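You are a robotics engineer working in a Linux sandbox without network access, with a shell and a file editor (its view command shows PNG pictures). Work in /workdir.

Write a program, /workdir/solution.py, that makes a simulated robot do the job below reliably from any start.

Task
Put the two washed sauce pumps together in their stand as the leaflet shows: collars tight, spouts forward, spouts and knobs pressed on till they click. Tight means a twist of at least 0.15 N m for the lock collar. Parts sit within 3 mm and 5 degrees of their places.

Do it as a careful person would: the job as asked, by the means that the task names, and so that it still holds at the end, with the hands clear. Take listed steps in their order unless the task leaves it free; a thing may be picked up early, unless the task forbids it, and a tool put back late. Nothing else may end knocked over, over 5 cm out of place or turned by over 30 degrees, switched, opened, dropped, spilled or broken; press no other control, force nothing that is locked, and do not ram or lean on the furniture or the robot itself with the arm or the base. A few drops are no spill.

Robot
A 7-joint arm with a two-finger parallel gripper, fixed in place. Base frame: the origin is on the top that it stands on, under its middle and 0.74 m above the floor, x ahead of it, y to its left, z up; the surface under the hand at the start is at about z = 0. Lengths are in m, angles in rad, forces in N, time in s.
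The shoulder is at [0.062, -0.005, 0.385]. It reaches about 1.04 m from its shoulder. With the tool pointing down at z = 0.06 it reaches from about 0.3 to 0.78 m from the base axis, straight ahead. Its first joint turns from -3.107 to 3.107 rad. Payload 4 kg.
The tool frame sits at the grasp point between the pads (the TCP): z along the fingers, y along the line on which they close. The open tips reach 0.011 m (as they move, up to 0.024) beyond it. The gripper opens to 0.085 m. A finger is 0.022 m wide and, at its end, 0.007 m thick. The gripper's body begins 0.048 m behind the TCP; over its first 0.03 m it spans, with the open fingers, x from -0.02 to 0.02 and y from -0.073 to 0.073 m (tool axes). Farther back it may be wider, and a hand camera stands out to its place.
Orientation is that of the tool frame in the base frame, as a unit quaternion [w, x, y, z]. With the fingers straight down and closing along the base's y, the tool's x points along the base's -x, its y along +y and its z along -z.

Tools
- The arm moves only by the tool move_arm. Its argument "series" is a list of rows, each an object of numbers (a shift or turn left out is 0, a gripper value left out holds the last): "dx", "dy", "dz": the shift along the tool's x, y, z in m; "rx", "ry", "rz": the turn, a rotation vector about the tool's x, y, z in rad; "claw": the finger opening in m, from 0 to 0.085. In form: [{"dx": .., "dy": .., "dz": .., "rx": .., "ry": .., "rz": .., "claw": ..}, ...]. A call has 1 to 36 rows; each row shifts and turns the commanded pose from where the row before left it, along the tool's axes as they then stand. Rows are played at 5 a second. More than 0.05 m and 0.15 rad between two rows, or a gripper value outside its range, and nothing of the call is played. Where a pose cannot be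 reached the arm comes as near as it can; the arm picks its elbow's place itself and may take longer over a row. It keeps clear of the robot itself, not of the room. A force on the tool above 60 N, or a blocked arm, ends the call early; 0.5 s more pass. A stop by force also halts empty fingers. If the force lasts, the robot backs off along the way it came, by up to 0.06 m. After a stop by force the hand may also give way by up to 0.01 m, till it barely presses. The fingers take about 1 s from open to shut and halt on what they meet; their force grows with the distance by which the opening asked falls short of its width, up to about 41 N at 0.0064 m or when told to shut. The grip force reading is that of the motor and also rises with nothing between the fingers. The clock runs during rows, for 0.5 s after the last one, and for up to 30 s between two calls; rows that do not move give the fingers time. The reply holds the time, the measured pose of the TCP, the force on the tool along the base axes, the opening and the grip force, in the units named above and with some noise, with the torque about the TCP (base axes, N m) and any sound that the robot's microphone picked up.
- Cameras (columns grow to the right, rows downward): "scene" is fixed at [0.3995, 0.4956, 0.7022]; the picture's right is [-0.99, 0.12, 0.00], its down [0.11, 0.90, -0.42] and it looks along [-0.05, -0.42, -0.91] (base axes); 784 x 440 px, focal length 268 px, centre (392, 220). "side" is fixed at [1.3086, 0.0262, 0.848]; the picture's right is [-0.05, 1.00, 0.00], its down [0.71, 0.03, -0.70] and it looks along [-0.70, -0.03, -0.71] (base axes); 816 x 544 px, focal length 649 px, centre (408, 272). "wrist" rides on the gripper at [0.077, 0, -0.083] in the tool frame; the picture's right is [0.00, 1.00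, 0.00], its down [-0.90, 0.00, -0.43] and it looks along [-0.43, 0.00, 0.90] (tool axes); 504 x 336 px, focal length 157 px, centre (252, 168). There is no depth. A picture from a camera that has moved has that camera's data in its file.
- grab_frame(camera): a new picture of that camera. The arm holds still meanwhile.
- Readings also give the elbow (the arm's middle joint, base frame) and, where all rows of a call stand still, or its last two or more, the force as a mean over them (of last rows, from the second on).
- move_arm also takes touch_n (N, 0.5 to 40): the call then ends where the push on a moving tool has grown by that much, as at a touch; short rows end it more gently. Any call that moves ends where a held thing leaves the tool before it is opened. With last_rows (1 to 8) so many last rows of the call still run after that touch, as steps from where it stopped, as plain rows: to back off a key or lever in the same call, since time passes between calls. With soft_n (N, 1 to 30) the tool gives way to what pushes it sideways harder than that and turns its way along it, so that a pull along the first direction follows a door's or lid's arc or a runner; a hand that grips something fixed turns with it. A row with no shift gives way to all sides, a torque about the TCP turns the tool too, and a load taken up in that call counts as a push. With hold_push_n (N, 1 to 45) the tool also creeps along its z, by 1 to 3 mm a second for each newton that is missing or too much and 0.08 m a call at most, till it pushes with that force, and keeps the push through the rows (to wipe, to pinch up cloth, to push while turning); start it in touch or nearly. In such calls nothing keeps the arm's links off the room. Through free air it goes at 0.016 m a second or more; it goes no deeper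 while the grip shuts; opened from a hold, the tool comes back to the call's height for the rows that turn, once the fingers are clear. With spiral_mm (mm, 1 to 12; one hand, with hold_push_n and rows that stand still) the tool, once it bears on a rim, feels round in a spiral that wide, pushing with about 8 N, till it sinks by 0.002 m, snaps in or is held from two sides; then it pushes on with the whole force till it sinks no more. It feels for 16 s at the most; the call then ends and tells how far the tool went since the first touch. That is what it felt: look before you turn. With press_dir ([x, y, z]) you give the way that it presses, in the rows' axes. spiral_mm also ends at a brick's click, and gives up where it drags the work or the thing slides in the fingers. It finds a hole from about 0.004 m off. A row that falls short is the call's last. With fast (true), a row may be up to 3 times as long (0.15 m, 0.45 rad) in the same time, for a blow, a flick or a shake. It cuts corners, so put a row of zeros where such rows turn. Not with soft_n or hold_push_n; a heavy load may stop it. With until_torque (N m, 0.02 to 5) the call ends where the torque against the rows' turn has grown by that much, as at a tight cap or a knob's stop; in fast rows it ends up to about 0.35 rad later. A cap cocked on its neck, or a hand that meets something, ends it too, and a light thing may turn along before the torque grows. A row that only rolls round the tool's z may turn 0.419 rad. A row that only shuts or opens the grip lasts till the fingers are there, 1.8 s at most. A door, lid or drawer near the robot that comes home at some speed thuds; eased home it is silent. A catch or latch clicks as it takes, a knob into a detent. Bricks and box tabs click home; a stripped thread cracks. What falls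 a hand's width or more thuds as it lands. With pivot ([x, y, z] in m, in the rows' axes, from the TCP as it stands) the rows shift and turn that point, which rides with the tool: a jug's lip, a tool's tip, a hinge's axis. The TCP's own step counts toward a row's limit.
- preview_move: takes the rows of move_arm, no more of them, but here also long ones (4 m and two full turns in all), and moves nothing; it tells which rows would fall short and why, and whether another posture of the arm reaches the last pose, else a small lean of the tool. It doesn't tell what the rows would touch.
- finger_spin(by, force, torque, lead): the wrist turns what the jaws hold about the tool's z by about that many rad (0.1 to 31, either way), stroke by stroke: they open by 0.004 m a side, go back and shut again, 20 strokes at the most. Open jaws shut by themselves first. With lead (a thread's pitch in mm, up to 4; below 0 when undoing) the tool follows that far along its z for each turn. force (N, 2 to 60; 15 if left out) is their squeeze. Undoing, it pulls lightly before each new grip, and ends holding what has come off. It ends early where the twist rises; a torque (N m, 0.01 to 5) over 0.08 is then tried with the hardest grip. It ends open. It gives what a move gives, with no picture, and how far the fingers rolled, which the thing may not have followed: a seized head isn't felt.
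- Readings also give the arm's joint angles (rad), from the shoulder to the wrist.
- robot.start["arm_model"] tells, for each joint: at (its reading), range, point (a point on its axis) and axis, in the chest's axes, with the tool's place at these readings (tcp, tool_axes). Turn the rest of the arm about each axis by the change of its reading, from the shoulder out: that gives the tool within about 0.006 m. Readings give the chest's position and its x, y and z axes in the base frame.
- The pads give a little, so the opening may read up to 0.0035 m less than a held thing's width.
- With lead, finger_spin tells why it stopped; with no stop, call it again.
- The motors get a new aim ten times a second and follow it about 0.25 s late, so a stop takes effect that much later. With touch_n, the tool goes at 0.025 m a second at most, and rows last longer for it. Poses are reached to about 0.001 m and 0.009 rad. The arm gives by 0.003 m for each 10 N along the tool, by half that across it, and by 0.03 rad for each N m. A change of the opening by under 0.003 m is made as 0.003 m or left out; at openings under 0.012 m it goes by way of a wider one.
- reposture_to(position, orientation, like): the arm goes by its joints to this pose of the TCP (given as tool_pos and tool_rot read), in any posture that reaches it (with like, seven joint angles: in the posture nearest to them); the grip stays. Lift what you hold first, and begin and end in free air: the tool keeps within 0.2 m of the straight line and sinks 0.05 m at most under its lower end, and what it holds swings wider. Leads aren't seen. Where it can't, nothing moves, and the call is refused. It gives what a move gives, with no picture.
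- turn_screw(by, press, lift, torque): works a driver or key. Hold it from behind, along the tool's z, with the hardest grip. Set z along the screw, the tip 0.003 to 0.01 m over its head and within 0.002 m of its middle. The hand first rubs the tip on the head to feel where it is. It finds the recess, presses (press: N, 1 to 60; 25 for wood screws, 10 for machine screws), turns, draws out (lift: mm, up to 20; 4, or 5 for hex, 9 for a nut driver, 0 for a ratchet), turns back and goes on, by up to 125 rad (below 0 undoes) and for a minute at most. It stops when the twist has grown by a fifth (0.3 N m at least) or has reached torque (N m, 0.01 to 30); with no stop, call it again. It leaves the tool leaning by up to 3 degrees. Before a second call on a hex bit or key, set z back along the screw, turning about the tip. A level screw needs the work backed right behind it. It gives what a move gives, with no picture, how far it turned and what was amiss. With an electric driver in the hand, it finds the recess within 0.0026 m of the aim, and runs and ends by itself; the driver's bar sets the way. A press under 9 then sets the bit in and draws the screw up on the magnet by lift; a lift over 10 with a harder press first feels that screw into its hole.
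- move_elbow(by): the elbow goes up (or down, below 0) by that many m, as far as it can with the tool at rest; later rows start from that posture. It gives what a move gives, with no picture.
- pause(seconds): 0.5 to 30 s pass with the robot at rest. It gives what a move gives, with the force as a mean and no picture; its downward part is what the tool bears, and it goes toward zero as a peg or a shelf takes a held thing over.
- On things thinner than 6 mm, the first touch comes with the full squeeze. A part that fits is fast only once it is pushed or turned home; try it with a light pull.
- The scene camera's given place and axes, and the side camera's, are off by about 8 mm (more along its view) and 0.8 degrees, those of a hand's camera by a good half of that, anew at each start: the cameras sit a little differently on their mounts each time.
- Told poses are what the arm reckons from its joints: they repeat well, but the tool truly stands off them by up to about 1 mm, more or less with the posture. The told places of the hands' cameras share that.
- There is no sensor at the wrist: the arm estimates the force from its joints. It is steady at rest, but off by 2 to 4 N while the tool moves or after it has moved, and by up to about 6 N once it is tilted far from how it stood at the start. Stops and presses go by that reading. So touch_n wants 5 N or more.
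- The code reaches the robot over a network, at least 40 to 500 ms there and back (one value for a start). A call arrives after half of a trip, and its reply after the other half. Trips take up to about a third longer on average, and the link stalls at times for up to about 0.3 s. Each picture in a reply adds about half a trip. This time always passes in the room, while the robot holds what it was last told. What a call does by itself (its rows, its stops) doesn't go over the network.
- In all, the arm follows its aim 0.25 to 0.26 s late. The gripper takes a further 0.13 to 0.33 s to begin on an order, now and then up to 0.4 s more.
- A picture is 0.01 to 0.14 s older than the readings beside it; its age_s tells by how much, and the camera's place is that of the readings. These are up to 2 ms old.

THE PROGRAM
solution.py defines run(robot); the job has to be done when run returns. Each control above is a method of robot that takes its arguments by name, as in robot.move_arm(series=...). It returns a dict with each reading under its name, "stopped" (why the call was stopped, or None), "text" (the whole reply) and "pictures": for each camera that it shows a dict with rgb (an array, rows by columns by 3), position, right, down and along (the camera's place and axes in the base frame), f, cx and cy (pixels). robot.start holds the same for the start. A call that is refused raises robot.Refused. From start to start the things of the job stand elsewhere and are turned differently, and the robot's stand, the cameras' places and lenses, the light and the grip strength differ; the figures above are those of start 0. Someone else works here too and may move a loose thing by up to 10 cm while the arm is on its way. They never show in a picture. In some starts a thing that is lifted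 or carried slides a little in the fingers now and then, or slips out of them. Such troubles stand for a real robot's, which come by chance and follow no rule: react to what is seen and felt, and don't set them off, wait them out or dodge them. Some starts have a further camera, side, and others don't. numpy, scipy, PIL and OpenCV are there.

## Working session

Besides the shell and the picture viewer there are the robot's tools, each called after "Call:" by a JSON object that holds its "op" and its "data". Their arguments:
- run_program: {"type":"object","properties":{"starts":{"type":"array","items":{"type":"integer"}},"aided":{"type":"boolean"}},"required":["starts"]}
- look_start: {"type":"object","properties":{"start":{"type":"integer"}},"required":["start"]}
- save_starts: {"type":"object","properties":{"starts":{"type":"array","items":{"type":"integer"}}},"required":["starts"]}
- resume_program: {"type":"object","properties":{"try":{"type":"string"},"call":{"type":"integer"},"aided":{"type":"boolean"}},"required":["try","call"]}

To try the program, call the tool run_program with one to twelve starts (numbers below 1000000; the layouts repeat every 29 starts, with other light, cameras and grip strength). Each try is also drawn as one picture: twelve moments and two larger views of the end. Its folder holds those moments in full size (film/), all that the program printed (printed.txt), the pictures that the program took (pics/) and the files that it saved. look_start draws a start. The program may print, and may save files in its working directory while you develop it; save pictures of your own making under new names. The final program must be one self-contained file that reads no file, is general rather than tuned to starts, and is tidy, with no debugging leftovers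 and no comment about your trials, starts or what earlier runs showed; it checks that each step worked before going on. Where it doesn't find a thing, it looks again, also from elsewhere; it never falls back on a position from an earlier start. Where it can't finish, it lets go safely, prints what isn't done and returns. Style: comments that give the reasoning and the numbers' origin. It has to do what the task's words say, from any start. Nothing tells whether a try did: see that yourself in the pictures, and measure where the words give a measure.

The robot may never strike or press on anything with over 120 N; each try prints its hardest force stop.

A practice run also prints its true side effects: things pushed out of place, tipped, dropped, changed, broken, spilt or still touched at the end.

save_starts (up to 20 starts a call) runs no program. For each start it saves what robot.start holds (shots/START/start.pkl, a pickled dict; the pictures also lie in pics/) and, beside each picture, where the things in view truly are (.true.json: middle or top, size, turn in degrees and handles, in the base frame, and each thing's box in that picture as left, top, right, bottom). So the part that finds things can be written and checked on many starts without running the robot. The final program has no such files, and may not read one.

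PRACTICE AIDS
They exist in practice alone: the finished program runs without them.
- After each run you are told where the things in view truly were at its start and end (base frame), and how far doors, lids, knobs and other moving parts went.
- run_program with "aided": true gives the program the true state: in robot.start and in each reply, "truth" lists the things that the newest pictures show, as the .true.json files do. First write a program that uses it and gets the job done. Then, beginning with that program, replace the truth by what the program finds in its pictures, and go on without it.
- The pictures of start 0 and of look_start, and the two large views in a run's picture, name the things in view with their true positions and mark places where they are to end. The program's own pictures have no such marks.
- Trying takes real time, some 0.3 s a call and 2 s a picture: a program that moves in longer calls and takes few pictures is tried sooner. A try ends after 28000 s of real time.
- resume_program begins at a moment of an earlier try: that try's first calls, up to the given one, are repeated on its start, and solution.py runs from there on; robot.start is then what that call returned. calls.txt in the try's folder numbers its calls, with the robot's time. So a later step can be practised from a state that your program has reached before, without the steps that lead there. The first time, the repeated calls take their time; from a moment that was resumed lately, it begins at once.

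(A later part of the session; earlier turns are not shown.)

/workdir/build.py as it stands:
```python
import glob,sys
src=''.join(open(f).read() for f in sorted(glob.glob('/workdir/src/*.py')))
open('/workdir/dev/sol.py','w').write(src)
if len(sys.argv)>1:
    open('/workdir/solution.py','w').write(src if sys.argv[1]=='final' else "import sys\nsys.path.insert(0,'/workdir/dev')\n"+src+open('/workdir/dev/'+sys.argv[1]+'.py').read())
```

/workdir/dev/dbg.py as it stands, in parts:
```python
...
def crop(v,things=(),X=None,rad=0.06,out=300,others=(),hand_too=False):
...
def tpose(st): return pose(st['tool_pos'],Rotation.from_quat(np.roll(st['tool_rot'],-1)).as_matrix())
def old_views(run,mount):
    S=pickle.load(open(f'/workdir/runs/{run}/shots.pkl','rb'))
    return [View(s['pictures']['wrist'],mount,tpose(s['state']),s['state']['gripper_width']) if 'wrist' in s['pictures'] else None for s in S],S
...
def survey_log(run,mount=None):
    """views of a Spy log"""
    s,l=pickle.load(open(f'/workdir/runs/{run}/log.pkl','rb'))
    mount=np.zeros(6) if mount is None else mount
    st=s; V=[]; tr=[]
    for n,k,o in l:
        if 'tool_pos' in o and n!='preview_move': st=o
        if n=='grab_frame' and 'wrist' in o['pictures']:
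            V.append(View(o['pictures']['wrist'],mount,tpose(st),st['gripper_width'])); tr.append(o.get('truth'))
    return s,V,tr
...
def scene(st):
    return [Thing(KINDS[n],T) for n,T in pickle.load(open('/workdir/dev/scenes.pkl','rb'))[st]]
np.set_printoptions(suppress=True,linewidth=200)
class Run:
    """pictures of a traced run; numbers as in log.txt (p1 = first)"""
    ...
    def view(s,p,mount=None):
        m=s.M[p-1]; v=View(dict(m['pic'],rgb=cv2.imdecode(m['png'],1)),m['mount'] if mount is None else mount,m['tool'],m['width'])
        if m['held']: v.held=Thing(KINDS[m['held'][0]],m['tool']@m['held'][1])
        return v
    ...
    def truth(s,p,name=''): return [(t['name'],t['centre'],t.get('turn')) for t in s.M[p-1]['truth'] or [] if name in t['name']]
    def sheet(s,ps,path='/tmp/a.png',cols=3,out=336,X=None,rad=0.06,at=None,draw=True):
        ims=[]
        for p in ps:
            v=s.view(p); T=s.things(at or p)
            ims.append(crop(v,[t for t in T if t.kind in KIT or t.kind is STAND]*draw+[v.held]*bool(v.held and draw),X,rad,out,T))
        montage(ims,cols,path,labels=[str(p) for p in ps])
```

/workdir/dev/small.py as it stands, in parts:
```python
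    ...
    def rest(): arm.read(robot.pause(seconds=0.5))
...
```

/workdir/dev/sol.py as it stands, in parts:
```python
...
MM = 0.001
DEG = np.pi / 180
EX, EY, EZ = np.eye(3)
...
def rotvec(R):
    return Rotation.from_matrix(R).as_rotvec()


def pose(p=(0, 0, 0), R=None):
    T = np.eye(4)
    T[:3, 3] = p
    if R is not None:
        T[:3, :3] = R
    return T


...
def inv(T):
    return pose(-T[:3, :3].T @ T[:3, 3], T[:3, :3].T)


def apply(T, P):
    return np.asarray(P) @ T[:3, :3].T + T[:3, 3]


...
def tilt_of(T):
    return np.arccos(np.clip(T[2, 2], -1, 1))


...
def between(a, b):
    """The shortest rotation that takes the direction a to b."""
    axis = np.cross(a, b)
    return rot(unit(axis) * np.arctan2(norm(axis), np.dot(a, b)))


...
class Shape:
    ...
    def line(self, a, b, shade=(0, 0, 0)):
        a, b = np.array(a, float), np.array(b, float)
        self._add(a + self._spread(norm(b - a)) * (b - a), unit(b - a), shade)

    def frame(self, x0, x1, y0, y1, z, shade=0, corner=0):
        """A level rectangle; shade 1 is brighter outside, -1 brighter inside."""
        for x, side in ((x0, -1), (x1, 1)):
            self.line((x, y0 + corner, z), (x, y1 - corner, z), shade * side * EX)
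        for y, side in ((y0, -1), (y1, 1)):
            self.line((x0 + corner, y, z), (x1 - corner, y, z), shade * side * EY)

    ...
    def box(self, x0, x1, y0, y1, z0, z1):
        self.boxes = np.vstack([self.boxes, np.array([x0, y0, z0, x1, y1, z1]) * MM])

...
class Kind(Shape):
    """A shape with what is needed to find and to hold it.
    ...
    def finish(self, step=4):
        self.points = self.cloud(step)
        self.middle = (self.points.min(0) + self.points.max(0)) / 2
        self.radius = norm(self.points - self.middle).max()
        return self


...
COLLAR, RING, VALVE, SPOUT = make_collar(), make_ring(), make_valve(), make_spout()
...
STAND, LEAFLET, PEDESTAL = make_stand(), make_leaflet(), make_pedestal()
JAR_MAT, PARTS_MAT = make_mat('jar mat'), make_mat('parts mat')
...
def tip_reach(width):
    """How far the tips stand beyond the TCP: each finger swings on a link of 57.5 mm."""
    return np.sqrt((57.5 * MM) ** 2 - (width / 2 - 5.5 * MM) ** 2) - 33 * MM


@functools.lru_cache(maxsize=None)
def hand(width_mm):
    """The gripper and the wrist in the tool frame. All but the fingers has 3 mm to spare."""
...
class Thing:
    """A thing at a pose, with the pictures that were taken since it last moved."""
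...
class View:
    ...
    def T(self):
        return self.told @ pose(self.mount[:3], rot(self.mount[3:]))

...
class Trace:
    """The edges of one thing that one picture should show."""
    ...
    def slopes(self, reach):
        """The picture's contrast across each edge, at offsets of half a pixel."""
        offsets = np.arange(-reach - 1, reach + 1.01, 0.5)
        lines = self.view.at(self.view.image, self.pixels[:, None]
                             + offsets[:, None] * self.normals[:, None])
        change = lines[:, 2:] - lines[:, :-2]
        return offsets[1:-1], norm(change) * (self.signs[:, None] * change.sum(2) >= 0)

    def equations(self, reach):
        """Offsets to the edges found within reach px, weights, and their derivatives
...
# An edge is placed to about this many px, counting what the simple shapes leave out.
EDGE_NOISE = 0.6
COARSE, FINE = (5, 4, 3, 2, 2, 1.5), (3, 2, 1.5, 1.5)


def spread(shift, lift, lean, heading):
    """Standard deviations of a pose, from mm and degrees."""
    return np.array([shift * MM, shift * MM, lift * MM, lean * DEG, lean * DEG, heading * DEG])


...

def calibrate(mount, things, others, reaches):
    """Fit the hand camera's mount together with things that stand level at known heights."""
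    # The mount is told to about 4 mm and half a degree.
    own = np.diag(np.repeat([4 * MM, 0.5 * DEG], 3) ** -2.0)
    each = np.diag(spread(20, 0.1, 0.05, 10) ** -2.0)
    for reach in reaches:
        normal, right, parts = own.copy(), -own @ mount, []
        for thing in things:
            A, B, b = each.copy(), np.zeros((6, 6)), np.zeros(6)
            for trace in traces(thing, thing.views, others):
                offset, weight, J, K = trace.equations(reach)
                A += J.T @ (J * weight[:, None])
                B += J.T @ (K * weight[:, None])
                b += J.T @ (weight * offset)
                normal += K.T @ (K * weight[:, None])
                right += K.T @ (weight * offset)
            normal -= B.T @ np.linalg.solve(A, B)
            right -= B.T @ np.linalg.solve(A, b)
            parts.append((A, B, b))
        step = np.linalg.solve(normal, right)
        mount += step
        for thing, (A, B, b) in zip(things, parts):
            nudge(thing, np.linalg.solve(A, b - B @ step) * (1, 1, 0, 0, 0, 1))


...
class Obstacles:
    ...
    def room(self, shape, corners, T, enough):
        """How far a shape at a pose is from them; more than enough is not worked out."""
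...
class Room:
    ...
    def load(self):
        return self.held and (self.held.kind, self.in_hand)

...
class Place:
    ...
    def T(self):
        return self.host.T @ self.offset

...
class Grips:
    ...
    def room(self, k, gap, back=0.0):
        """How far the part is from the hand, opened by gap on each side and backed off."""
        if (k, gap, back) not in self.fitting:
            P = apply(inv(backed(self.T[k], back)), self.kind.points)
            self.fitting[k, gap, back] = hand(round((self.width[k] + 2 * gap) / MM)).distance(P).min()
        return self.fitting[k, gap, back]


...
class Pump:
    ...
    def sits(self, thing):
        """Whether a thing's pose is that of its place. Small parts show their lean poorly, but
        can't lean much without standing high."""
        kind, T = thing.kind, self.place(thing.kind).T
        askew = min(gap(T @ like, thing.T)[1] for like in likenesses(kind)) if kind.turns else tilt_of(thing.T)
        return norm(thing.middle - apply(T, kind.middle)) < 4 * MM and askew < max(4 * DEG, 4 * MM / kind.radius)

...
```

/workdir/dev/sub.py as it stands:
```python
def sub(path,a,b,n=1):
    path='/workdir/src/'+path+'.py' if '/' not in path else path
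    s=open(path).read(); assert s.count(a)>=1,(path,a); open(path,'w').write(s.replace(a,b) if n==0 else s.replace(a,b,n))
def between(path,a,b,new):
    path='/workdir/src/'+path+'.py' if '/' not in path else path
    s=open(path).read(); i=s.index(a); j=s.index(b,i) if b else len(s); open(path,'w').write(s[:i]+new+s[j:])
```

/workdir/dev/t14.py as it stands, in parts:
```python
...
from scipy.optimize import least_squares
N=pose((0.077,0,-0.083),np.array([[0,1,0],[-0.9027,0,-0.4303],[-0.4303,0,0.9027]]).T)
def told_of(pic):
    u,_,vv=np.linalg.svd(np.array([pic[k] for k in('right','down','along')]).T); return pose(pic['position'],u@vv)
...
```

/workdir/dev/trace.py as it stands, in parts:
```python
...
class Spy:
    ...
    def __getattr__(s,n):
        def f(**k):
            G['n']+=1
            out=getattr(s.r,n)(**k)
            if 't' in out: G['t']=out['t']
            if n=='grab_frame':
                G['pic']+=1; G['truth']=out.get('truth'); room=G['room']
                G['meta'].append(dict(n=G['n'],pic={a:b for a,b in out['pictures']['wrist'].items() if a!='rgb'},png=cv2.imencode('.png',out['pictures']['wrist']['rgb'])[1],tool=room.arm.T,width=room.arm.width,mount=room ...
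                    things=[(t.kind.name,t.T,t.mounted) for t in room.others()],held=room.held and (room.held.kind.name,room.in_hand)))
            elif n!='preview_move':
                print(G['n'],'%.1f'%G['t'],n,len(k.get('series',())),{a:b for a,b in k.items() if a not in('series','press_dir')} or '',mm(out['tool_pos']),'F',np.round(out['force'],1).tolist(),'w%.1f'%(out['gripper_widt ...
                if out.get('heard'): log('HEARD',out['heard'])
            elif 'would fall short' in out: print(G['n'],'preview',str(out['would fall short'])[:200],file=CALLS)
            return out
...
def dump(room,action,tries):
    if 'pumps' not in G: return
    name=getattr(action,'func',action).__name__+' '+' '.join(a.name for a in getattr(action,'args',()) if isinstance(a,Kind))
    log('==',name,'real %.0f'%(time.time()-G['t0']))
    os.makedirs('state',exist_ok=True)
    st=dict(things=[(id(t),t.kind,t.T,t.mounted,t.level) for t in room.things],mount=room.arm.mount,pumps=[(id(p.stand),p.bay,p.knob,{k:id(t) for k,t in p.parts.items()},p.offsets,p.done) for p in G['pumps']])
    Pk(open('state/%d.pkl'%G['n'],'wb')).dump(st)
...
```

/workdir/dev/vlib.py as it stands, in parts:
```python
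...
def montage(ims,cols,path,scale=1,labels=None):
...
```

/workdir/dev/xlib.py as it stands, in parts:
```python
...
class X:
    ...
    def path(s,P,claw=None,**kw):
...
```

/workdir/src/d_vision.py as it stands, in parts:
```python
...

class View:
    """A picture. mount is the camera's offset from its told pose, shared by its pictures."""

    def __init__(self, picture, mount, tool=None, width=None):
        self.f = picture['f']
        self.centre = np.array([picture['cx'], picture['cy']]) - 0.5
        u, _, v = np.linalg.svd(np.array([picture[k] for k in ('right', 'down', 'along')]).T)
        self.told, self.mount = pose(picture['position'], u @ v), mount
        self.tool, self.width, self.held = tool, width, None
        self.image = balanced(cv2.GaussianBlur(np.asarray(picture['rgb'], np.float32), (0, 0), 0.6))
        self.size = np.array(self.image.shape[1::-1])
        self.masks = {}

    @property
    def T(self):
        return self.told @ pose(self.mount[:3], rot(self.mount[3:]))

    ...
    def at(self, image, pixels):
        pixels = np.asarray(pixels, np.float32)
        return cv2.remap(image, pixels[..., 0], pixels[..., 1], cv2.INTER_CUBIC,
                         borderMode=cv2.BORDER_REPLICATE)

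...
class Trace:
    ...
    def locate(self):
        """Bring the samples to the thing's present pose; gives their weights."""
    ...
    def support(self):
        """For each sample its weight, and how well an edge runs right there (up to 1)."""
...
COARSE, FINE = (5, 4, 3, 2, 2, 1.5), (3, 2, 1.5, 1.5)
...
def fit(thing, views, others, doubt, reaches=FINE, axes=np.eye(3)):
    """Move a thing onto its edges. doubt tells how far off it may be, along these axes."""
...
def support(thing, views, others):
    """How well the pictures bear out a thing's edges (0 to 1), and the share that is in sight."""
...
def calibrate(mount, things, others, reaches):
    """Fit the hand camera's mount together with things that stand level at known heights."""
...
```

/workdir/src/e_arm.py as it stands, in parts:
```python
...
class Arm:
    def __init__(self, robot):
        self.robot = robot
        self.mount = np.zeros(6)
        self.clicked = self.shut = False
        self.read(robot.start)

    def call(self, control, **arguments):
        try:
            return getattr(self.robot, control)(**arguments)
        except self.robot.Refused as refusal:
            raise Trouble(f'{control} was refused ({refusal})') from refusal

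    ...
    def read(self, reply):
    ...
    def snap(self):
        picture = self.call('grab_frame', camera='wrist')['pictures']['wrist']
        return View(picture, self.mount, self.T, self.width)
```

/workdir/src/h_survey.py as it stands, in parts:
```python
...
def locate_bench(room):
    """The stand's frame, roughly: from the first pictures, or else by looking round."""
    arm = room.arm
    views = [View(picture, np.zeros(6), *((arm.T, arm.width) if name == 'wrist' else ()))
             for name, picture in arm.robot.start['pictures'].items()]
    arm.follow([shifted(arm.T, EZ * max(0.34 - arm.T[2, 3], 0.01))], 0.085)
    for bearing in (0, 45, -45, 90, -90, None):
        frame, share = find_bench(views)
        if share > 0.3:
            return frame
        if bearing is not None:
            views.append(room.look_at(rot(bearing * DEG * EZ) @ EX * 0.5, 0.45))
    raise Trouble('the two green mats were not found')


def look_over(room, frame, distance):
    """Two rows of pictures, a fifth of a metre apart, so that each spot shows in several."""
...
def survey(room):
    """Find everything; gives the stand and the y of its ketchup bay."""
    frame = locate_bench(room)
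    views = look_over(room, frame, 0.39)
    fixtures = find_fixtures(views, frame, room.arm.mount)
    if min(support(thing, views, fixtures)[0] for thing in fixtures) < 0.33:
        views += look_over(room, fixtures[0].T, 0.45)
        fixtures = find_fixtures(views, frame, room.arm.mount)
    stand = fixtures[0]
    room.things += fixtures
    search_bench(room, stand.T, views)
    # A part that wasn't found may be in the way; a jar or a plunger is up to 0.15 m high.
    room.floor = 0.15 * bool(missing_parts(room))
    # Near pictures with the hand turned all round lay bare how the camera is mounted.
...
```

```bash
cd /workdir
python3 - <<'E'
import sys; sys.path.insert(0,'/workdir/dev')
from sub import *
sub('src/d_vision.py','''class View:
    """A picture. mount is the camera's offset from its told pose, shared by its pictures."""

    def __init__(self, picture, mount, tool=None, width=None):
        self.f = picture['f']
        self.centre = np.array([picture['cx'], picture['cy']]) - 0.5
        u, _, v = np.linalg.svd(np.array([picture[k] for k in ('right', 'down', 'along')]).T)
        self.told, self.mount = pose(picture['position'], u @ v), mount
''','''def told_pose(picture):
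    u, _, v = np.linalg.svd(np.array([picture[k] for k in ('right', 'down', 'along')]).T)
    return pose(picture['position'], u @ v)


class View:
    """A picture. mount is the camera's offset from its told pose, shared by its pictures."""

    def __init__(self, picture, told, mount, tool=None, width=None):
        self.f = picture['f']
        self.centre = np.array([picture['cx'], picture['cy']]) - 0.5
        self.told, self.mount = told, mount
''')
sub('src/e_arm.py','''        self.read(robot.start)
''','''        self.read(robot.start)
        # The places told with the pictures are some mm off those that the tool's readings give.
        # The readings are what the arm moves by, so the camera's place is worked out from them.
        self.lens = inv(self.T) @ told_pose(robot.start['pictures']['wrist'])
''')
sub('src/e_arm.py','''        picture = self.call('grab_frame', camera='wrist')['pictures']['wrist']
        return View(picture, self.mount, self.T, self.width)
''','''        """A picture from the hand, once that has come to rest."""
        self.read(self.call('pause', seconds=0.5))
        picture = self.call('grab_frame', camera='wrist')['pictures']['wrist']
        return View(picture, self.T @ self.lens, self.mount, self.T, self.width)
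''')
sub('src/h_survey.py','''View(picture, np.zeros(6), *((arm.T''','''View(picture, told_pose(picture), np.zeros(6), *((arm.T''')
sub('dev/dbg.py','''def old_views''','''N=pose((0.077,0,-0.083),np.array([[0,1,0],[-0.9027,0,-0.4303],[-0.4303,0,0.9027]]).T)
def old_views''')
sub('dev/dbg.py',"View(o['pictures']['wrist'],mount,tpose(st)","View(o['pictures']['wrist'],tpose(st)@N,mount,tpose(st)")
sub('dev/dbg.py',"v=View(dict(m['pic'],rgb=cv2.imdecode(m['png'],1)),","v=View(dict(m['pic'],rgb=cv2.imdecode(m['png'],1)),m['tool']@m.get('lens',N),")
sub('dev/trace.py',"tool=room.arm.T,","tool=room.arm.T,lens=room.arm.lens,")
E
python3 build.py; cd dev; cat > t15.py <<'E'
from dbg import *
out={}
for r in ['018_start%d'%s for s in (1,3,4,5,7,8,10,11)]:
    mount=np.zeros(6); s,V,tr=survey_log(r,mount); V=V[:15]
    things=scene(int(r.split('start')[1])); level=[t for t in things if t.kind in(STAND,JAR_MAT,PARTS_MAT) or t.kind in (COLLAR,RING) and tilt_of(t.T)<DEG]
    for t in level: t.views=V
    calibrate(mount,level,things,(8,6,5,4,4,3,3,2,2,2,1.5,1.5,1.5,1.5))
    print(r,np.round(mount[:3]*1000,2),np.round(mount[3:]/DEG,2),[round(support(t,V,things)[0],2) for t in level])
    out[r]=(mount,[(t.kind.name,t.T) for t in things])
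pickle.dump(out,open('/tmp/cal.pkl','wb'))
E
time python3 t15.py
```

```text
018_start1 [ 3.07 -0.1   6.23] [-0.59 -0.09  0.24] [np.float64(0.53), np.float64(0.62), np.float64(0.52), np.float64(0.4), np.float64(0.54)]
018_start3 [-0.84 -0.49 -8.14] [-0.55  0.4   0.17] [np.float64(0.56), np.float64(0.67), np.float64(0.61), np.float64(0.66), np.float64(0.66), np.float64(0.64), np.float64(0.61)]
018_start4 [-0.78 -3.65  1.37] [-0.42  0.32 -0.01] [np.float64(0.51), np.float64(0.72), np.float64(0.64), np.float64(0.61), np.float64(0.57)]
018_start5 [3.81 0.39 6.64] [0.45 0.1  0.29] [np.float64(0.37), np.float64(0.67), np.float64(0.7), np.float64(0.54), np.float64(0.59), np.float64(0.59)]
018_start7 [ 0.99 -0.6  10.25] [-0.57 -0.11  0.31] [np.float64(0.53), np.float64(0.57), np.float64(0.6), np.float64(0.67), np.float64(0.68), np.float64(0.61), np.float64(0.59)]
018_start8 [ 0.08 -2.29 -0.94] [ 0.32  0.31 -0.13] [np.float64(0.54), np.float64(0.63), np.float64(0.5), np.float64(0.64), np.float64(0.63)]
018_start10 [-1.51  0.57 -3.66] [-0.56  0.06 -0.13] [np.float64(0.54), np.float64(0.65), np.float64(0.63), np.float64(0.67), np.float64(0.67), np.float64(0.62)]
018_start11 [-1.76  0.24  6.13] [0.15 0.48 0.15] [np.float64(0.58), np.float64(0.54), np.float64(0.59), np.float64(0.67), np.float64(0.65), np.float64(0.6)]
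real	0m23.041s
user	0m22.784s
sys	0m0.177s
```

```bash
cd /workdir/dev && cat > t16.py <<'E'
from dbg import *
cal=pickle.load(open('/tmp/cal.pkl','rb'))
def fingers(g,width=0.085):
    k=Kind('f',2); h=width/MM/2+g['h']; tip=tip_reach(width)/MM+g['tip']; a,b=11+g['x1'],-11+g['x0']; L=g['L']; t=g['t']; k.lab=[]
    def ln(n,p,q,sh):
        n0=len(k.fixed); k.line(p,q,sh); k.lab+=[n]*(len(k.fixed)-n0)
    for s in(-1,1):
        ln('tiptop',(a-0.9,s*(h+1.5),tip-g['c']),(a-0.9,s*(h+t-1.5),tip-g['c']),(0,0,0))
        ln('tipin',(a-5,s*h,tip),(b+5,s*h,tip),(0,0,0))
        ln('low',(b,s*h,tip-6),(b,s*h,tip-L+2),(0,0,0))
        ln('ridge',(a,s*(h+g['r']),tip-5),(a,s*(h+g['r']),tip-L+2),(0,0,0))
        ln('outer',(a,s*(h+t),tip-5),(a,s*(h+t),tip-L+2),(0,0,0))
        ln('back',(a,s*(h+2.5),tip-L),(a,s*(h+t-1.5),tip-L),(0,0,0))
    k.box(0,1,0,1,-500,-499); k.finish(); k.boxes=k.boxes[:0]; k.lab=np.array(k.lab); return k
g=dict(h=0,tip=0,x1=0,x0=0,L=37.5,t=7.6,r=1.3,c=2.1)
own=np.diag(np.repeat([2*MM,0.02*DEG],3)**-2.)
ims=[];rows=[]
names=('tiptop','tipin','low','ridge','outer','back')
for r,(mount,_) in cal.items():
    s,V,tr=survey_log(r,mount.copy()); v=V[0]; v.image=np.median([w.image for w in V[:15]],0); T,v.tool=v.tool,None
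    th=Thing(fingers(g),T); ims.append(crop(v,[th],apply(T,(0,0,-0.008)),0.065,500)[110:390]); m0=v.mount.copy()
    for re in (4,3,3,2,2,1.5,1.5):
        tr=Trace(th,v,[]); o,w,J,K=tr.equations(re); w=w*4
        v.mount+=np.linalg.solve(own+K.T@(K*w[:,None]),-own@(v.mount-m0)+K.T@(w*o))
    tr=Trace(th,v,[]); o,w,J,K=tr.equations(1.5)
    lab=th.kind.lab[tr.index]; side=np.sign(th.kind.fixed[tr.index,1])
    sg=np.sign(np.where(np.isin(lab,['tiptop','back']),tr.normals[:,1],tr.normals[:,0]*side))
    rows.append([np.average((o*sg)[lab==n],weights=w[lab==n]+1e-9) for n in names]+list(N[:3,:3]@(v.mount-m0)[:3]*1000))
rows=np.array(rows); print(names); print(np.round(rows,2)); print(np.round(rows.mean(0),2)); print(np.round(rows.std(0),2))
montage(ims[:6],3,'/tmp/a.png')
E
python3 t16.py
```

```text
('tiptop', 'tipin', 'low', 'ridge', 'outer', 'back')
[[ 0.08  0.17  0.55  0.04 -0.61 -0.72 -1.73  0.31 -1.05]
 [ 0.13  0.15  0.24  0.06 -0.96 -0.19 -0.36  0.15 -1.4 ]
 [-0.15  0.36  0.63 -0.02 -0.64 -0.21 -0.66  0.63 -0.69]
 [-0.18  0.47  0.25 -0.04 -0.57  0.34  0.52  1.79  1.26]
 [ 0.28  0.11  0.18  0.01 -0.26 -0.23 -0.43 -0.39 -0.49]
 [ 0.33  0.1   0.1   0.08 -0.43 -0.2  -0.83  0.03 -0.57]
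 [ 0.1   0.11  0.16  0.1  -0.94 -0.16 -0.67 -0.2  -1.09]
 [ 0.42  0.   -0.    0.14 -0.28 -0.17 -0.35 -0.15 -1.79]]
[ 0.13  0.18  0.26  0.05 -0.59 -0.19 -0.56  0.27 -0.73]
[0.2  0.14 0.2  0.06 0.25 0.27 0.58 0.65 0.85]
```

View /tmp/a.png

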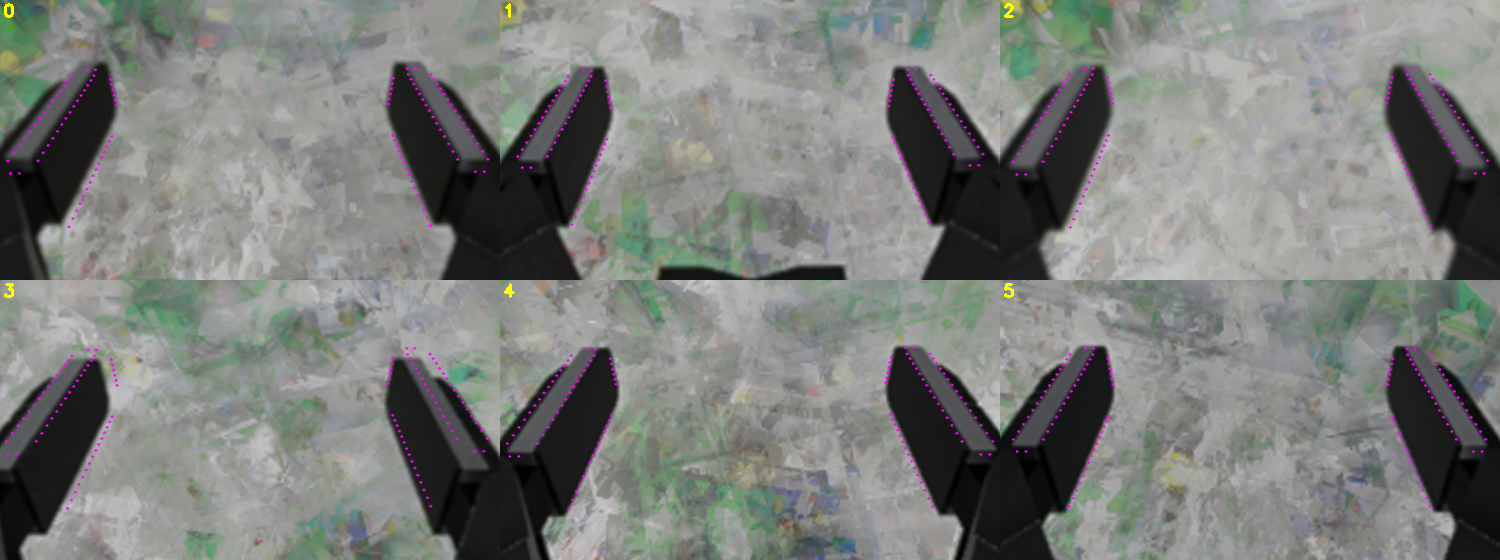

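```bash
cd /workdir && python3 - <<'E'
import sys; sys.path.insert(0,'/workdir/dev')
from sub import *
sub('src/c_models.py','''@functools.lru_cache(maxsize=None)
def hand(''','''def make_pads():
    """The edges of the wide open fingers' pads that the hand's camera sees, in the tool frame.
    A pad is a grey block with round corners, faced with 1.3 mm of black rubber."""
    k, tip = Kind('pads', 2), tip_reach(85 * MM) / MM
    for s in (-1, 1):
        face, block, back = 42.5 * s, 43.8 * s, 49.8 * s
        k.line((6, face, tip), (-6, face, tip), -s * EY)
        k.line((-11, face, tip - 6), (-11, face, tip - 35), -s * EY)
        k.line((10.1, block, tip - 2.1), (10.1, back - s, tip - 2.1), EZ)
        k.line((11, block, tip - 5), (11, block, tip - 35), s * EY)
        k.line((11, back, tip - 14), (11, back, tip - 35), -s * EY)
        k.line((11, block + s, tip - 37.3), (11, back - s, tip - 37.3), EZ)
    k.middle = np.zeros(3)
    return k


PADS = make_pads()


@functools.lru_cache(maxsize=None)
def hand(''')
between('src/d_vision.py','def calibrate(','        for thing in things:\n','''def pads_in(views):
    """The pads in the median of these pictures, in which the room behind them evens out."""
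    view = copy.copy(views[0])
    view.image = np.median([view.image for view in views], 0)
    view.told, view.tool = inv(view.tool) @ view.told, None
    return Trace(Thing(PADS, np.eye(4)), view, [])


def calibrate(mount, things, others, reaches):
    """Fit the hand camera's mount together with things that stand level at known heights. They
    tell where it looks; the wide open fingers in the same pictures tell best where it sits."""
    # The mount is told to about 4 mm and half a degree, and the tool's height to a millimetre.
    own = np.diag(np.repeat([4 * MM, 0.5 * DEG], 3) ** -2.0)
    each = np.diag(spread(20, 1, 0.05, 10) ** -2.0)
    pads = pads_in(things[0].views)
    for reach in reaches:
        normal, right, parts = own.copy(), -own @ mount, []
        if reach < 5:
            # The pads are in every picture, and their shape is known well.
            offset, weight, _, K = pads.equations(reach)
            normal += PADW * K.T @ (K * weight[:, None])
            right += PADW * K.T @ (weight * offset)
''')
sub('src/d_vision.py','def pads_in(','PADW = 10\n\n\ndef pads_in(')
E
grep -n "def calibrate" -A 32 src/d_vision.py | tail -22; python3 build.py; cd dev; cat > t15.py <<'E'
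from dbg import *
import sol
out={}
def cal(r,V,things):
    mount=V[0].mount
    level=[t for t in things if t.kind in(STAND,JAR_MAT,PARTS_MAT) or t.kind in (COLLAR,RING) and tilt_of(t.T)<DEG]
    for t in level: t.views=V
    calibrate(mount,level,things,(8,6,5,4,4,3,3,2,2,2,1.5,1.5,1.5,1.5))
    tr=pads_in(V); o,w,_,K=tr.equations(1.5); wt,good=tr.support()
    print(r,np.round(mount[:3]*1000,2),np.round(mount[3:]/DEG,2),np.round([support(t,V,things)[0] for t in level],2),'pads %.2f rms %.2f'%(wt@good/wt.sum(),np.sqrt(np.average(o*o,weights=w))))
    out[r]=(mount,[(t.kind.name,t.T) for t in things])
for r in ['018_start%d'%s for s in (1,3,4,5,7,8,10,11)]:
    s,V,tr=survey_log(r); cal(r,V[:15],scene(int(r.split('start')[1])))
for r in ('020_start7','021_start3','021_start4'):
    R=Run(r); mount=np.zeros(6); cal(r,[R.view(p,mount) for p in range(1,16)],R.things(26))
pickle.dump(out,open('/tmp/cal2.pkl','wb'))
E
time python3 t15.py
```

```text
275-        normal, right, parts = own.copy(), -own @ mount, []
276-        if reach < 5:
277-            # The pads are in every picture, and their shape is known well.
278-            offset, weight, _, K = pads.equations(reach)
279-            normal += PADW * K.T @ (K * weight[:, None])
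280-            right += PADW * K.T @ (weight * offset)
281-        for thing in things:
282-            A, B, b = each.copy(), np.zeros((6, 6)), np.zeros(6)
283-            for trace in traces(thing, thing.views, others):
284-                offset, weight, J, K = trace.equations(reach)
285-                A += J.T @ (J * weight[:, None])
286-                B += J.T @ (K * weight[:, None])
287-                b += J.T @ (weight * offset)
288-                normal += K.T @ (K * weight[:, None])
289-                right += K.T @ (weight * offset)
290-            normal -= B.T @ np.linalg.solve(A, B)
291-            right -= B.T @ np.linalg.solve(A, b)
292-            parts.append((A, B, b))
293-        step = np.linalg.solve(normal, right)
294-        mount += step
295-        for thing, (A, B, b) in zip(things, parts):
296-            nudge(thing, np.linalg.solve(A, b - B @ step) * (1, 1, 0, 0, 0, 1))
018_start1 [3.67 2.69 5.43] [-0.11 -0.29  0.07] [0.46 0.61 0.61 0.23 0.55] pads 0.73 rms 0.41
018_start3 [-0.73  0.45 -9.14] [-0.47  0.4   0.17] [0.51 0.7  0.63 0.66 0.66 0.64 0.61] pads 0.75 rms 0.32
018_start4 [-0.17 -2.68  1.04] [-0.32  0.25 -0.09] [0.48 0.72 0.65 0.61 0.57] pads 0.73 rms 0.39
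018_start5 [ 6.17 -2.09  9.67] [ 0.23 -0.31  0.13] [0.48 0.59 0.69 0.66 0.61 0.6 ] pads 0.74 rms 0.36
018_start7 [ 0.54 -0.06  9.86] [-0.5  -0.06  0.33] [0.51 0.57 0.63 0.67 0.68 0.61 0.59] pads 0.74 rms 0.37
018_start8 [ 0.11 -1.12 -1.3 ] [ 0.55  0.31 -0.1 ] [0.52 0.63 0.58 0.64 0.62] pads 0.75 rms 0.34
018_start10 [-1.65  1.68 -4.49] [-0.45  0.06 -0.11] [0.49 0.66 0.68 0.67 0.67 0.62] pads 0.74 rms 0.36
018_start11 [-2.07  1.28  4.75] [0.21 0.55 0.16] [0.52 0.65 0.59 0.67 0.65 0.61] pads 0.74 rms 0.33
020_start7 [ 0.58 -0.06  9.96] [-0.52 -0.11  0.3 ] [0.54 0.7  0.57 0.67 0.68 0.62 0.6 ] pads 0.74 rms 0.33
021_start3 [-0.58  0.45 -9.38] [-0.46  0.34  0.17] [0.53 0.7  0.51 0.66 0.65 0.63 0.62] pads 0.74 rms 0.35
021_start4 [-0.12 -2.63  1.04] [-0.27  0.25 -0.05] [0.48 0.7  0.66 0.62 0.56 0.61 0.57] pads 0.73 rms 0.40
real	0m32.581s
user	0m32.244s
sys	0m0.493s
```

```bash
cd /workdir && python3 - <<'E'
import sys; sys.path.insert(0,'/workdir/dev')
from sub import *
between('src/d_vision.py','PADW = 10','        for thing in things:\n','''def pads_in(views):
    """The pads in the median of these pictures, in which the room behind them evens out."""
    view = copy.copy(views[0])
    view.image = np.median([view.image for view in views], 0)
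    view.told, view.tool = inv(view.tool) @ view.told, None
    return Trace(Thing(PADS, np.eye(4)), view, [])


def find_pads(views):
    """Shift the camera's mount to where the pads fall best onto their edges, to about 1 mm."""
    pads = pads_in(views)
    pads.locate()
    view, step = pads.view, pads.signs[:, None] * pads.normals
    shifts = np.mgrid[-12:13, -12:13, -18:19:2].reshape(3, -1).T * MM
    C = apply(inv(view.T), pads.points) - shifts[:, None]
    pixels, grey = view.centre + view.f * C[..., :2] / C[..., 2:], view.image.mean(2)
    contrast = view.at(grey, pixels + step) - view.at(grey, pixels - step)
    view.mount[:3] += shifts[np.sqrt(np.maximum(contrast, 0)).sum(1).argmax()]


def calibrate(mount, things, others, reaches):
    """Fit the hand camera's mount together with things that stand level at known heights. They
    tell where it looks; the wide open fingers in the same pictures tell best where it sits."""
    # The mount is told to about 4 mm and half a degree, and the tool's height to a millimetre.
    own = np.diag(np.repeat([4 * MM, 0.5 * DEG], 3) ** -2.0)
    each = np.diag(spread(20, 1, 0.05, 10) ** -2.0)
    pads = pads_in(things[0].views)
    for reach in reaches:
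        # The pads count ten times: they are in every picture, and the arm's errors don't move them.
        offset, weight, _, K = pads.equations(min(reach, 3))
        normal = own + 10 * K.T @ (K * weight[:, None])
        right, parts = 10 * K.T @ (weight * offset) - own @ mount, []
''')
sub('src/h_survey.py','''    views = look_over(room, frame, 0.39)
''','''    views = look_over(room, frame, 0.39)
    find_pads(views)
''')
E
python3 build.py; cd dev; cat > t17.py <<'E'
from dbg import *
cal=pickle.load(open('/tmp/cal2.pkl','rb'))
for r in cal:
    if r[:3]=='018':
        s,V,tr=survey_log(r); find_pads(V[:10]); print(r,np.round(V[0].mount[:3]*1000),np.round(cal[r][0][:3]*1000,1))
rows={}
for r in ('020_start7','021_start3','021_start4'):
    R=Run(r); mount=cal[r][0]
    for p,m in enumerate(R.M,1):
        if not m['held']: continue
        v=R.view(p,mount); T0=v.held.T; k=v.held.kind; others=R.things(p); axes=v.tool[:3,:3]; o=[]
        for doubt in (np.array([2*MM,2*MM,0.1*MM,0.1*DEG,0.1*DEG,0.1*DEG]),np.array([5*MM,2*MM,5*MM,0.1*DEG,5*DEG,0.1*DEG])):
            v.held.T=T0; fit(v.held,[v],others,doubt,COARSE,axes)
            o+=[*(axes.T@(v.held.middle-apply(T0,k.middle))*1000),(axes.T@rotvec(v.held.T[:3,:3]@T0[:3,:3].T))[1]/DEG,support(v.held,[v],others)[0]]
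        rows.setdefault(k.name[-4:],[]).append((r[-1],p,np.round(o,2),round(m['width']*1000,1)))
for k in rows:
    print(k)
    for x in rows[k]: print('  ',*x)
E
time python3 t17.py
```

```text
018_start1 [3. 3. 6.] [3.7 2.7 5.4]
018_start3 [  0.   1. -10.] [-0.7  0.5 -9.1]
018_start4 [ 0. -2.  0.] [-0.2 -2.7  1. ]
018_start5 [ 6. -3. 10.] [ 6.2 -2.1  9.7]
018_start7 [ 0.  1. 10.] [ 0.5 -0.1  9.9]
018_start8 [ 1. -2. -2.] [ 0.1 -1.1 -1.3]
018_start10 [-1.  2. -4.] [-1.6  1.7 -4.5]
018_start11 [-1.  1.  4.] [-2.1  1.3  4.8]
jar
   7 19 [-0.05 -0.12 -0.    0.03  0.47  0.11 -0.13  0.15  0.31  0.47] 58.1
   7 25 [ 0.64  0.56  0.03 -0.01  0.64  0.37 -0.23  1.12  0.15  0.66] 3.0
   3 19 [ 0.59  0.07 -0.03  0.05  0.47  1.04 -0.08 -1.74  0.13  0.47] 58.0
   3 25 [-1.44 -0.08 -0.01  0.01  0.6  -0.75 -0.11 -0.08  0.75  0.59] 58.0
   4 29 [-0.14 -0.26 -0.02  0.02  0.43  0.   -0.29 -0.51  0.01  0.42] 58.0
   4 35 [ 0.48 -0.16  0.    0.    0.56  1.05 -0.16  0.54  0.72  0.55] 58.0
over
   7 31 [-1.31  0.08  0.01  0.01  0.54 -2.46  0.07  0.95 -0.98  0.53] 62.2
   7 37 [ 0.08  0.06 -0.   -0.01  0.56 -0.67  0.03  0.1  -0.77  0.58] 62.2
   3 31 [ 0.14  0.18  0.01 -0.01  0.42 -0.38  0.3   4.37  0.94  0.54] 61.6
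   3 44 [-2.32 -0.46 -0.01  0.01  0.44 -1.74 -0.36 -1.3  -0.42  0.45] 32.8
   3 48 [ 0.23 -0.14 -0.01  0.    0.61 -0.07 -0.16 -1.2  -0.96  0.61] 62.0
   4 41 [-2.15  0.05 -0.01 -0.01  0.5  -2.6   0.18  1.15 -0.4   0.49] 62.1
   4 47 [ 0.17  0.4   0.01 -0.01  0.57 -2.15  0.27 -0.12 -2.78  0.56] 31.6
   4 48 [ 0.08 -1.11 -0.   -0.    0.53  1.46 -0.74 -1.66  0.63  0.53] 31.6
ball
   7 43 [ 1.09  0.08  0.01 -0.    0.48 -1.5   0.07  3.51 -0.    0.52] 16.6
   7 49 [ 0.47  0.    0.01 -0.    0.5  -1.72  0.03  3.04 -0.    0.52] 16.6
   3 54 [ 1.17 -0.1   0.01  0.    0.45 -1.82 -0.04  4.37  0.    0.47] 16.8
   3 60 [-2.35 -0.1   0.   -0.    0.49 -5.   -0.05  3.43 -0.    0.49] 16.8
   4 54 [-0.02 -0.39  0.01  0.    0.45 -5.11 -0.04  7.24  0.    0.51] 16.8
   4 55 [ 1.21  0.79  0.01  0.    0.42 -2.42  0.96  4.59  0.    0.42] 16.8
   4 61 [-1.8  -0.23  0.    0.    0.44 -6.57 -0.34  5.15  0.    0.48] 16.8
nger
   7 55 [-1.12 -0.13 -0.   -0.    0.51 -0.9  -0.11 -0.51 -0.17  0.51] 11.8
   7 61 [ 0.29  0.32 -0.    0.01  0.51  0.99  0.3  -1.33  0.57  0.51] 11.8
   3 66 [-1.53  0.59 -0.    0.    0.5  -1.15  0.61 -0.76  0.27  0.5 ] 12.0
   3 72 [ 1.53 -0.31 -0.    0.02  0.53  1.57 -0.3   0.56  0.78  0.51] 12.0
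   3 73 [-2.39  0.39  0.   -0.    0.35 -3.62  0.49  3.72  1.9   0.38] 12.0
   4 67 [1.62 0.38 0.   0.   0.42 0.85 0.33 1.77 0.79 0.42] 11.9
   4 73 [-0.95  0.25 -0.01  0.01  0.45 -0.17  0.2  -1.45  0.21  0.44] 11.9
llar
   7 67 [ 0.5   0.2   0.03  0.01  0.6  -0.81  0.07  2.29 -0.19  0.62] 42.5
   7 75 [1.06 0.27 0.02 0.01 0.6  0.02 0.1  2.07 0.8  0.62] 42.5
   3 81 [ 0.88  0.14  0.03  0.01  0.57 -1.23  0.08  3.35 -2.06  0.59] 42.4
   3 93 [ 0.76  0.04  0.02  0.01  0.61 -0.23  0.15  1.93  0.53  0.64] 42.0
   4 79 [-0.74 -0.09  0.04  0.01  0.57 -3.69 -0.1   4.15 -1.48  0.58] 42.3
   4 89 [-1.6  -0.15  0.03  0.01  0.59 -3.74  0.02  2.54 -1.05  0.59] 41.5
ring
   7 83 [ 0.99  0.13  0.01  0.    0.55 -0.81  0.05  2.86  0.7   0.57] 23.3
   7 89 [-0.48 -0.02  0.01  0.    0.58 -1.46 -0.01  1.59  1.04  0.59] 23.7
   3 101 [ 0.35  0.1   0.01  0.    0.47 -1.3   0.07  2.64  0.78  0.5 ] 24.0
   3 107 [-2.51 -0.03  0.    0.    0.59 -3.65 -0.06  1.61  1.04  0.6 ] 23.6
   4 99 [-0.6   0.    0.01  0.    0.44 -3.98  0.02  3.9  -2.04  0.45] 23.2
   4 105 [-0.32 -0.02  0.   -0.01  0.62 -1.9  -0.14  1.4  -2.85  0.62] 24.1
knob
   7 95 [-0.08 -0.04  0.02  0.    0.61 -1.56  0.01  1.86 -0.96  0.63] 35.2
   7 101 [-0.55  0.25  0.02 -0.    0.57 -1.98  0.09  1.92 -1.13  0.57] 35.2
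   3 120 [ 0.94 -0.06  0.02  0.    0.6  -0.83  0.07  2.37 -1.16  0.6 ] 36.0
   3 126 [-1.56  0.29  0.01 -0.    0.54 -1.42  0.45  0.79 -7.95  0.48] 35.6
   4 115 [ -1.25  -0.53   0.01   0.     0.52  -4.08   0.02   3.73 -10.04   0.54] 35.7
   4 116 [ 2.16  0.99  0.02 -0.    0.51  0.13  1.12  2.67 -2.21  0.54] 35.7
alve
   7 107 [ 0.88  0.1   0.01 -0.01  0.39  0.25  0.03  1.23 -3.27  0.42] 13.3
   7 113 [ 0.64  0.32  0.01 -0.    0.39 -0.53  0.02  2.09 -2.55  0.44] 13.3
   3 132 [-1.21 -0.03 -0.    0.    0.44 -0.19 -0.11 -1.39  0.25  0.41] 13.2
   3 138 [-2.24  0.28 -0.   -0.    0.4  -2.9   0.4   0.99 -2.65  0.39] 13.2
pout
   7 119 [ 0.58  0.62 -0.01  0.    0.55  1.33  0.68 -2.82  0.38  0.54] 10.7
   7 125 [ 0.03  0.12 -0.01 -0.02  0.42  0.02  0.17 -0.36 -2.01  0.49] 29.6
   7 126 [ 0.05 -1.29 -0.02 -0.02  0.5   0.32 -1.29 -0.41 -0.37  0.52] 29.6
   3 144 [-0.21 -0.54 -0.   -0.    0.53 -0.28 -0.53  0.2  -0.09  0.53] 10.8
   3 150 [-0.06 -0.08  0.01 -0.01  0.42 -1.38 -0.09  2.66 -3.41  0.44] 29.6
   3 151 [-1.14  0.43  0.01 -0.    0.49 -2.73  0.45  1.93 -1.44  0.51] 29.6
   3 155 [-1.04 -0.19 -0.   -0.    0.52 -0.57 -0.2  -0.13 -2.6   0.51] 10.8
real	0m3.072s
user	0m3.170s
sys	0m0.184s
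```

```bash
cd /workdir/dev; cat > t18.py <<'E'
from dbg import *
cal=pickle.load(open('/tmp/cal2.pkl','rb'))
ims=[];ims2=[]
r='020_start7'; R=Run(r); mount=cal[r][0]
for p in (43,67,83,95,107):
    v=R.view(p,mount); others=R.things(p); axes=v.tool[:3,:3]
    fit(v.held,[v],others,np.array([2*MM,2*MM,0.1*MM,0.1*DEG,0.1*DEG,0.1*DEG]),COARSE,axes)
    v.image=255*(v.image.clip(0,255)/255)**0.7
    ims.append(crop(v,[v.held],v.held.middle,v.held.kind.radius*1.3,310,others)); ims2.append(crop(v,[],v.held.middle,v.held.kind.radius*1.3,310,others))
montage(ims+ims2,5,'/tmp/a.png')
E
python3 t18.py
```

```text
(no output)
```

View /tmp/a.png

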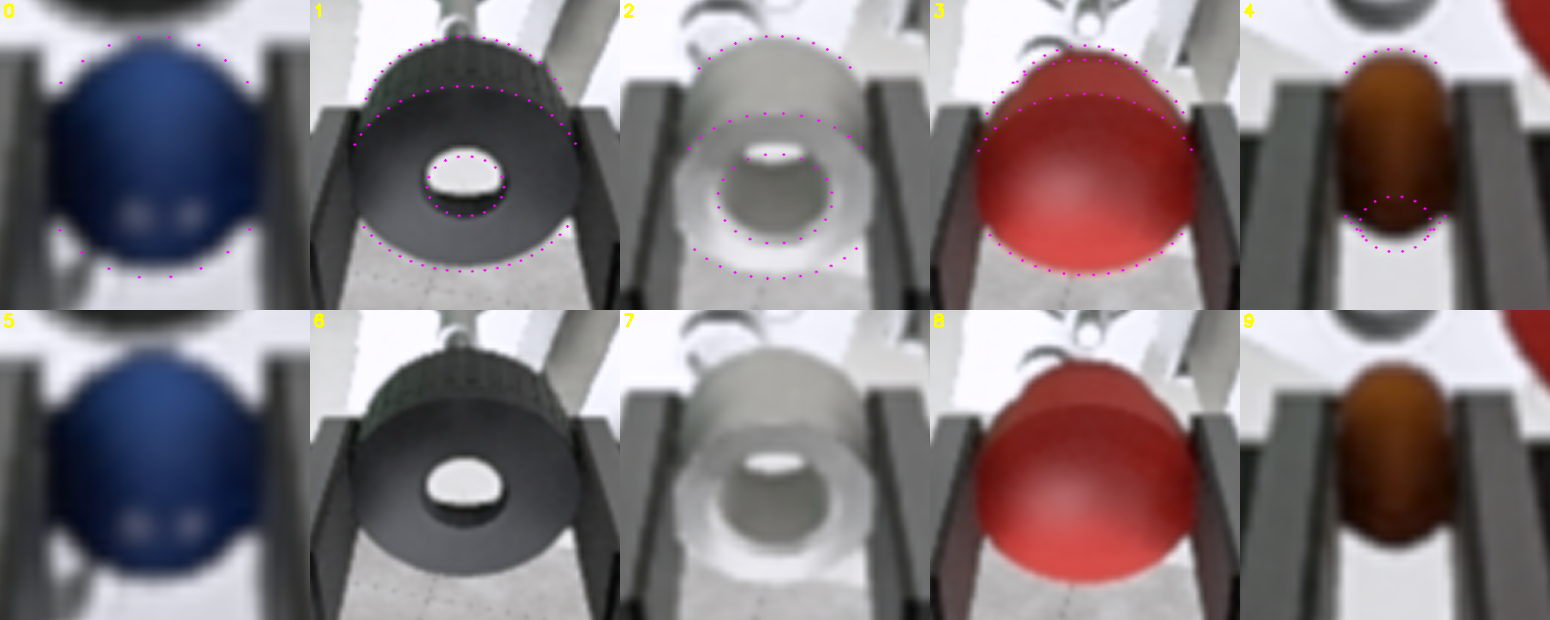

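```bash
cd /workdir && python3 - <<'E'
import sys; sys.path.insert(0,'/workdir/dev')
from sub import *
sub('src/d_vision.py','''        change = lines[:, 2:] - lines[:, :-2]
''','''        # A lens blurs the light, not the grey values: in these, what is dark looks too small.
        level = lines.mean((1, 2), keepdims=True) + 10
        lines = level * (np.maximum(lines, 0) / level) ** GAMMA / GAMMA
        change = lines[:, 2:] - lines[:, :-2]
''')
sub('src/d_vision.py','''EDGE_NOISE = 0.6
''','''EDGE_NOISE = 0.6
GAMMA = 2.2
''')
E
python3 build.py; cd dev; cat > t17.py <<'E'
from dbg import *
import sol,sys
sol.GAMMA=float(sys.argv[1])
rows={}
for r in ('020_start7','021_start3','021_start4'):
    R=Run(r); mount=np.zeros(6); V=[R.view(p,mount) for p in range(1,16)]; things=R.things(26); find_pads(V)
    level=[t for t in things if t.kind in(STAND,JAR_MAT,PARTS_MAT) or t.kind in (COLLAR,RING) and tilt_of(t.T)<DEG]
    for t in level: t.views=V
    calibrate(mount,level,things,(5,4,4,3,3,2,2,2,1.5,1.5,1.5,1.5))
    tr=pads_in(V); o,w,_,K=tr.equations(1.5); wt,good=tr.support()
    print(r,np.round(mount[:3]*1000,2),np.round(mount[3:]/DEG,2),np.round([support(t,V,things)[0] for t in level],2),'pads %.2f rms %.2f'%(wt@good/wt.sum(),np.sqrt(np.average(o*o,weights=w))))
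    for p,m in enumerate(R.M,1):
        if not m['held'] or R.M[p-2]['held']: continue
        v=R.view(p,mount); T0=v.held.T; k=v.held.kind; others=R.things(p); axes=v.tool[:3,:3]; o=[]
        for doubt in (np.array([2*MM,2*MM,0.1*MM,0.1*DEG,0.1*DEG,0.1*DEG]),np.array([5*MM,2*MM,5*MM,0.1*DEG,5*DEG,0.1*DEG])):
            v.held.T=T0; fit(v.held,[v],others,doubt,COARSE,axes)
            o+=[*(axes.T@(v.held.middle-apply(T0,k.middle))*1000),(axes.T@rotvec(v.held.T[:3,:3]@T0[:3,:3].T))[1]/DEG,support(v.held,[v],others)[0]]
        rows.setdefault(k.name[-4:],[]).append(o)
for k in rows: print(k,np.round(np.median(rows[k],0),2)[[0,1,4,5,7,8,9]],np.round(np.array(rows[k])[:,7],1))
E
for g in 1 2.2; do python3 t17.py $g > /tmp/g$g.txt & done; wait; cat /tmp/g1.txt /tmp/g2.2.txt
```

```text
020_start7 [ 0.54 -0.04  9.95] [-0.51 -0.09  0.29] [0.54 0.7  0.59 0.67 0.68 0.62 0.6 ] pads 0.74 rms 0.34
021_start3 [-0.58  0.43 -9.42] [-0.45  0.35  0.2 ] [0.53 0.68 0.51 0.66 0.65 0.63 0.62] pads 0.74 rms 0.36
021_start4 [-0.12 -2.63  1.05] [-0.27  0.25 -0.05] [0.48 0.7  0.66 0.62 0.56 0.61 0.57] pads 0.73 rms 0.41
jar [ 0.22 -0.11  0.52  0.26  0.08  0.25  0.51] [ 0.2  1.2 -1.8 -0.  -0.5  0.5]
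over [ 0.1   0.05  0.54 -1.72  0.09 -0.74  0.54] [ 0.9  0.1  4.4 -1.2 -1.1  1.2 -0.1]
ball [ 0.24 -0.09  0.46 -3.44  3.98 -0.    0.49] [3.5 3.  4.4 3.5 7.4 5.1]
nger [-0.33  0.28  0.5   0.34 -0.71  0.44  0.5 ] [-0.5 -1.3 -0.9  0.6  1.7 -1.4]
llar [ 0.66  0.11  0.59 -0.99  2.44 -0.63  0.6 ] [2.3 2.1 3.3 1.9 4.2 2.6]
ring [-0.38  0.    0.56 -1.69  2.1   0.81  0.58] [2.9 1.7 2.5 1.5 4.  1.3]
knob [-0.54 -0.06  0.57 -1.54  1.91 -1.17  0.57] [1.9 1.9 2.3 0.7 3.8]
alve [-0.27  0.18  0.39 -0.42  1.13 -2.6   0.42] [ 1.3  2.1 -1.3  1. ]
pout [-0.09 -0.06  0.52 -0.22 -0.15 -1.96  0.51] [-2.8 -0.4  0.2  2.4 -0.1]
020_start7 [0.52 0.06 9.76] [-0.5  -0.09  0.29] [0.53 0.68 0.58 0.66 0.67 0.61 0.6 ] pads 0.73 rms 0.39
021_start3 [-0.67  0.58 -9.42] [-0.46  0.38  0.17] [0.51 0.6  0.5  0.65 0.64 0.62 0.61] pads 0.74 rms 0.38
021_start4 [-0.16 -2.34  1.02] [-0.27  0.26 -0.05] [0.46 0.7  0.61 0.61 0.55 0.6  0.56] pads 0.72 rms 0.35
jar [ 0.19 -0.17  0.52  0.21 -0.01  0.09  0.52] [ 0.2  1.  -1.7 -0.2 -0.7  0.3]
over [-0.36 -0.05  0.52 -1.81 -0.19 -1.06  0.54] [ 0.2 -0.2  4.3 -1.2 -1.7  1.  -0.6]
ball [ 0.26 -0.13  0.49 -1.22  1.09 -0.    0.5 ] [1.2 0.7 1.  0.9 3.2 1.7]
nger [-0.57  0.41  0.47  0.2  -1.55 -0.16  0.48] [-1.3 -1.8 -2.2  0.3 -1.  -1.9]
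llar [ 0.78  0.09  0.56 -0.15  1.12 -0.51  0.56] [1.3 0.9 1.5 0.6 2.5 0.7]
ring [-0.61  0.05  0.55 -1.99  1.78  0.97  0.56] [2.2 1.5 1.4 1.  2.7 2. ]
knob [-0.77  0.03  0.56 -0.72  0.58 -0.68  0.56] [ 0.5  0.8  0.6 -0.2  1. ]
alve [-0.37  0.04  0.42  0.43  0.22 -0.78  0.41] [ 0.   0.6 -2.5  0.4]
pout [ 0.06 -0.17  0.48 -0.5  -0.06 -2.35  0.49] [-3.1  0.  -0.1  2.3 -0.9]
```

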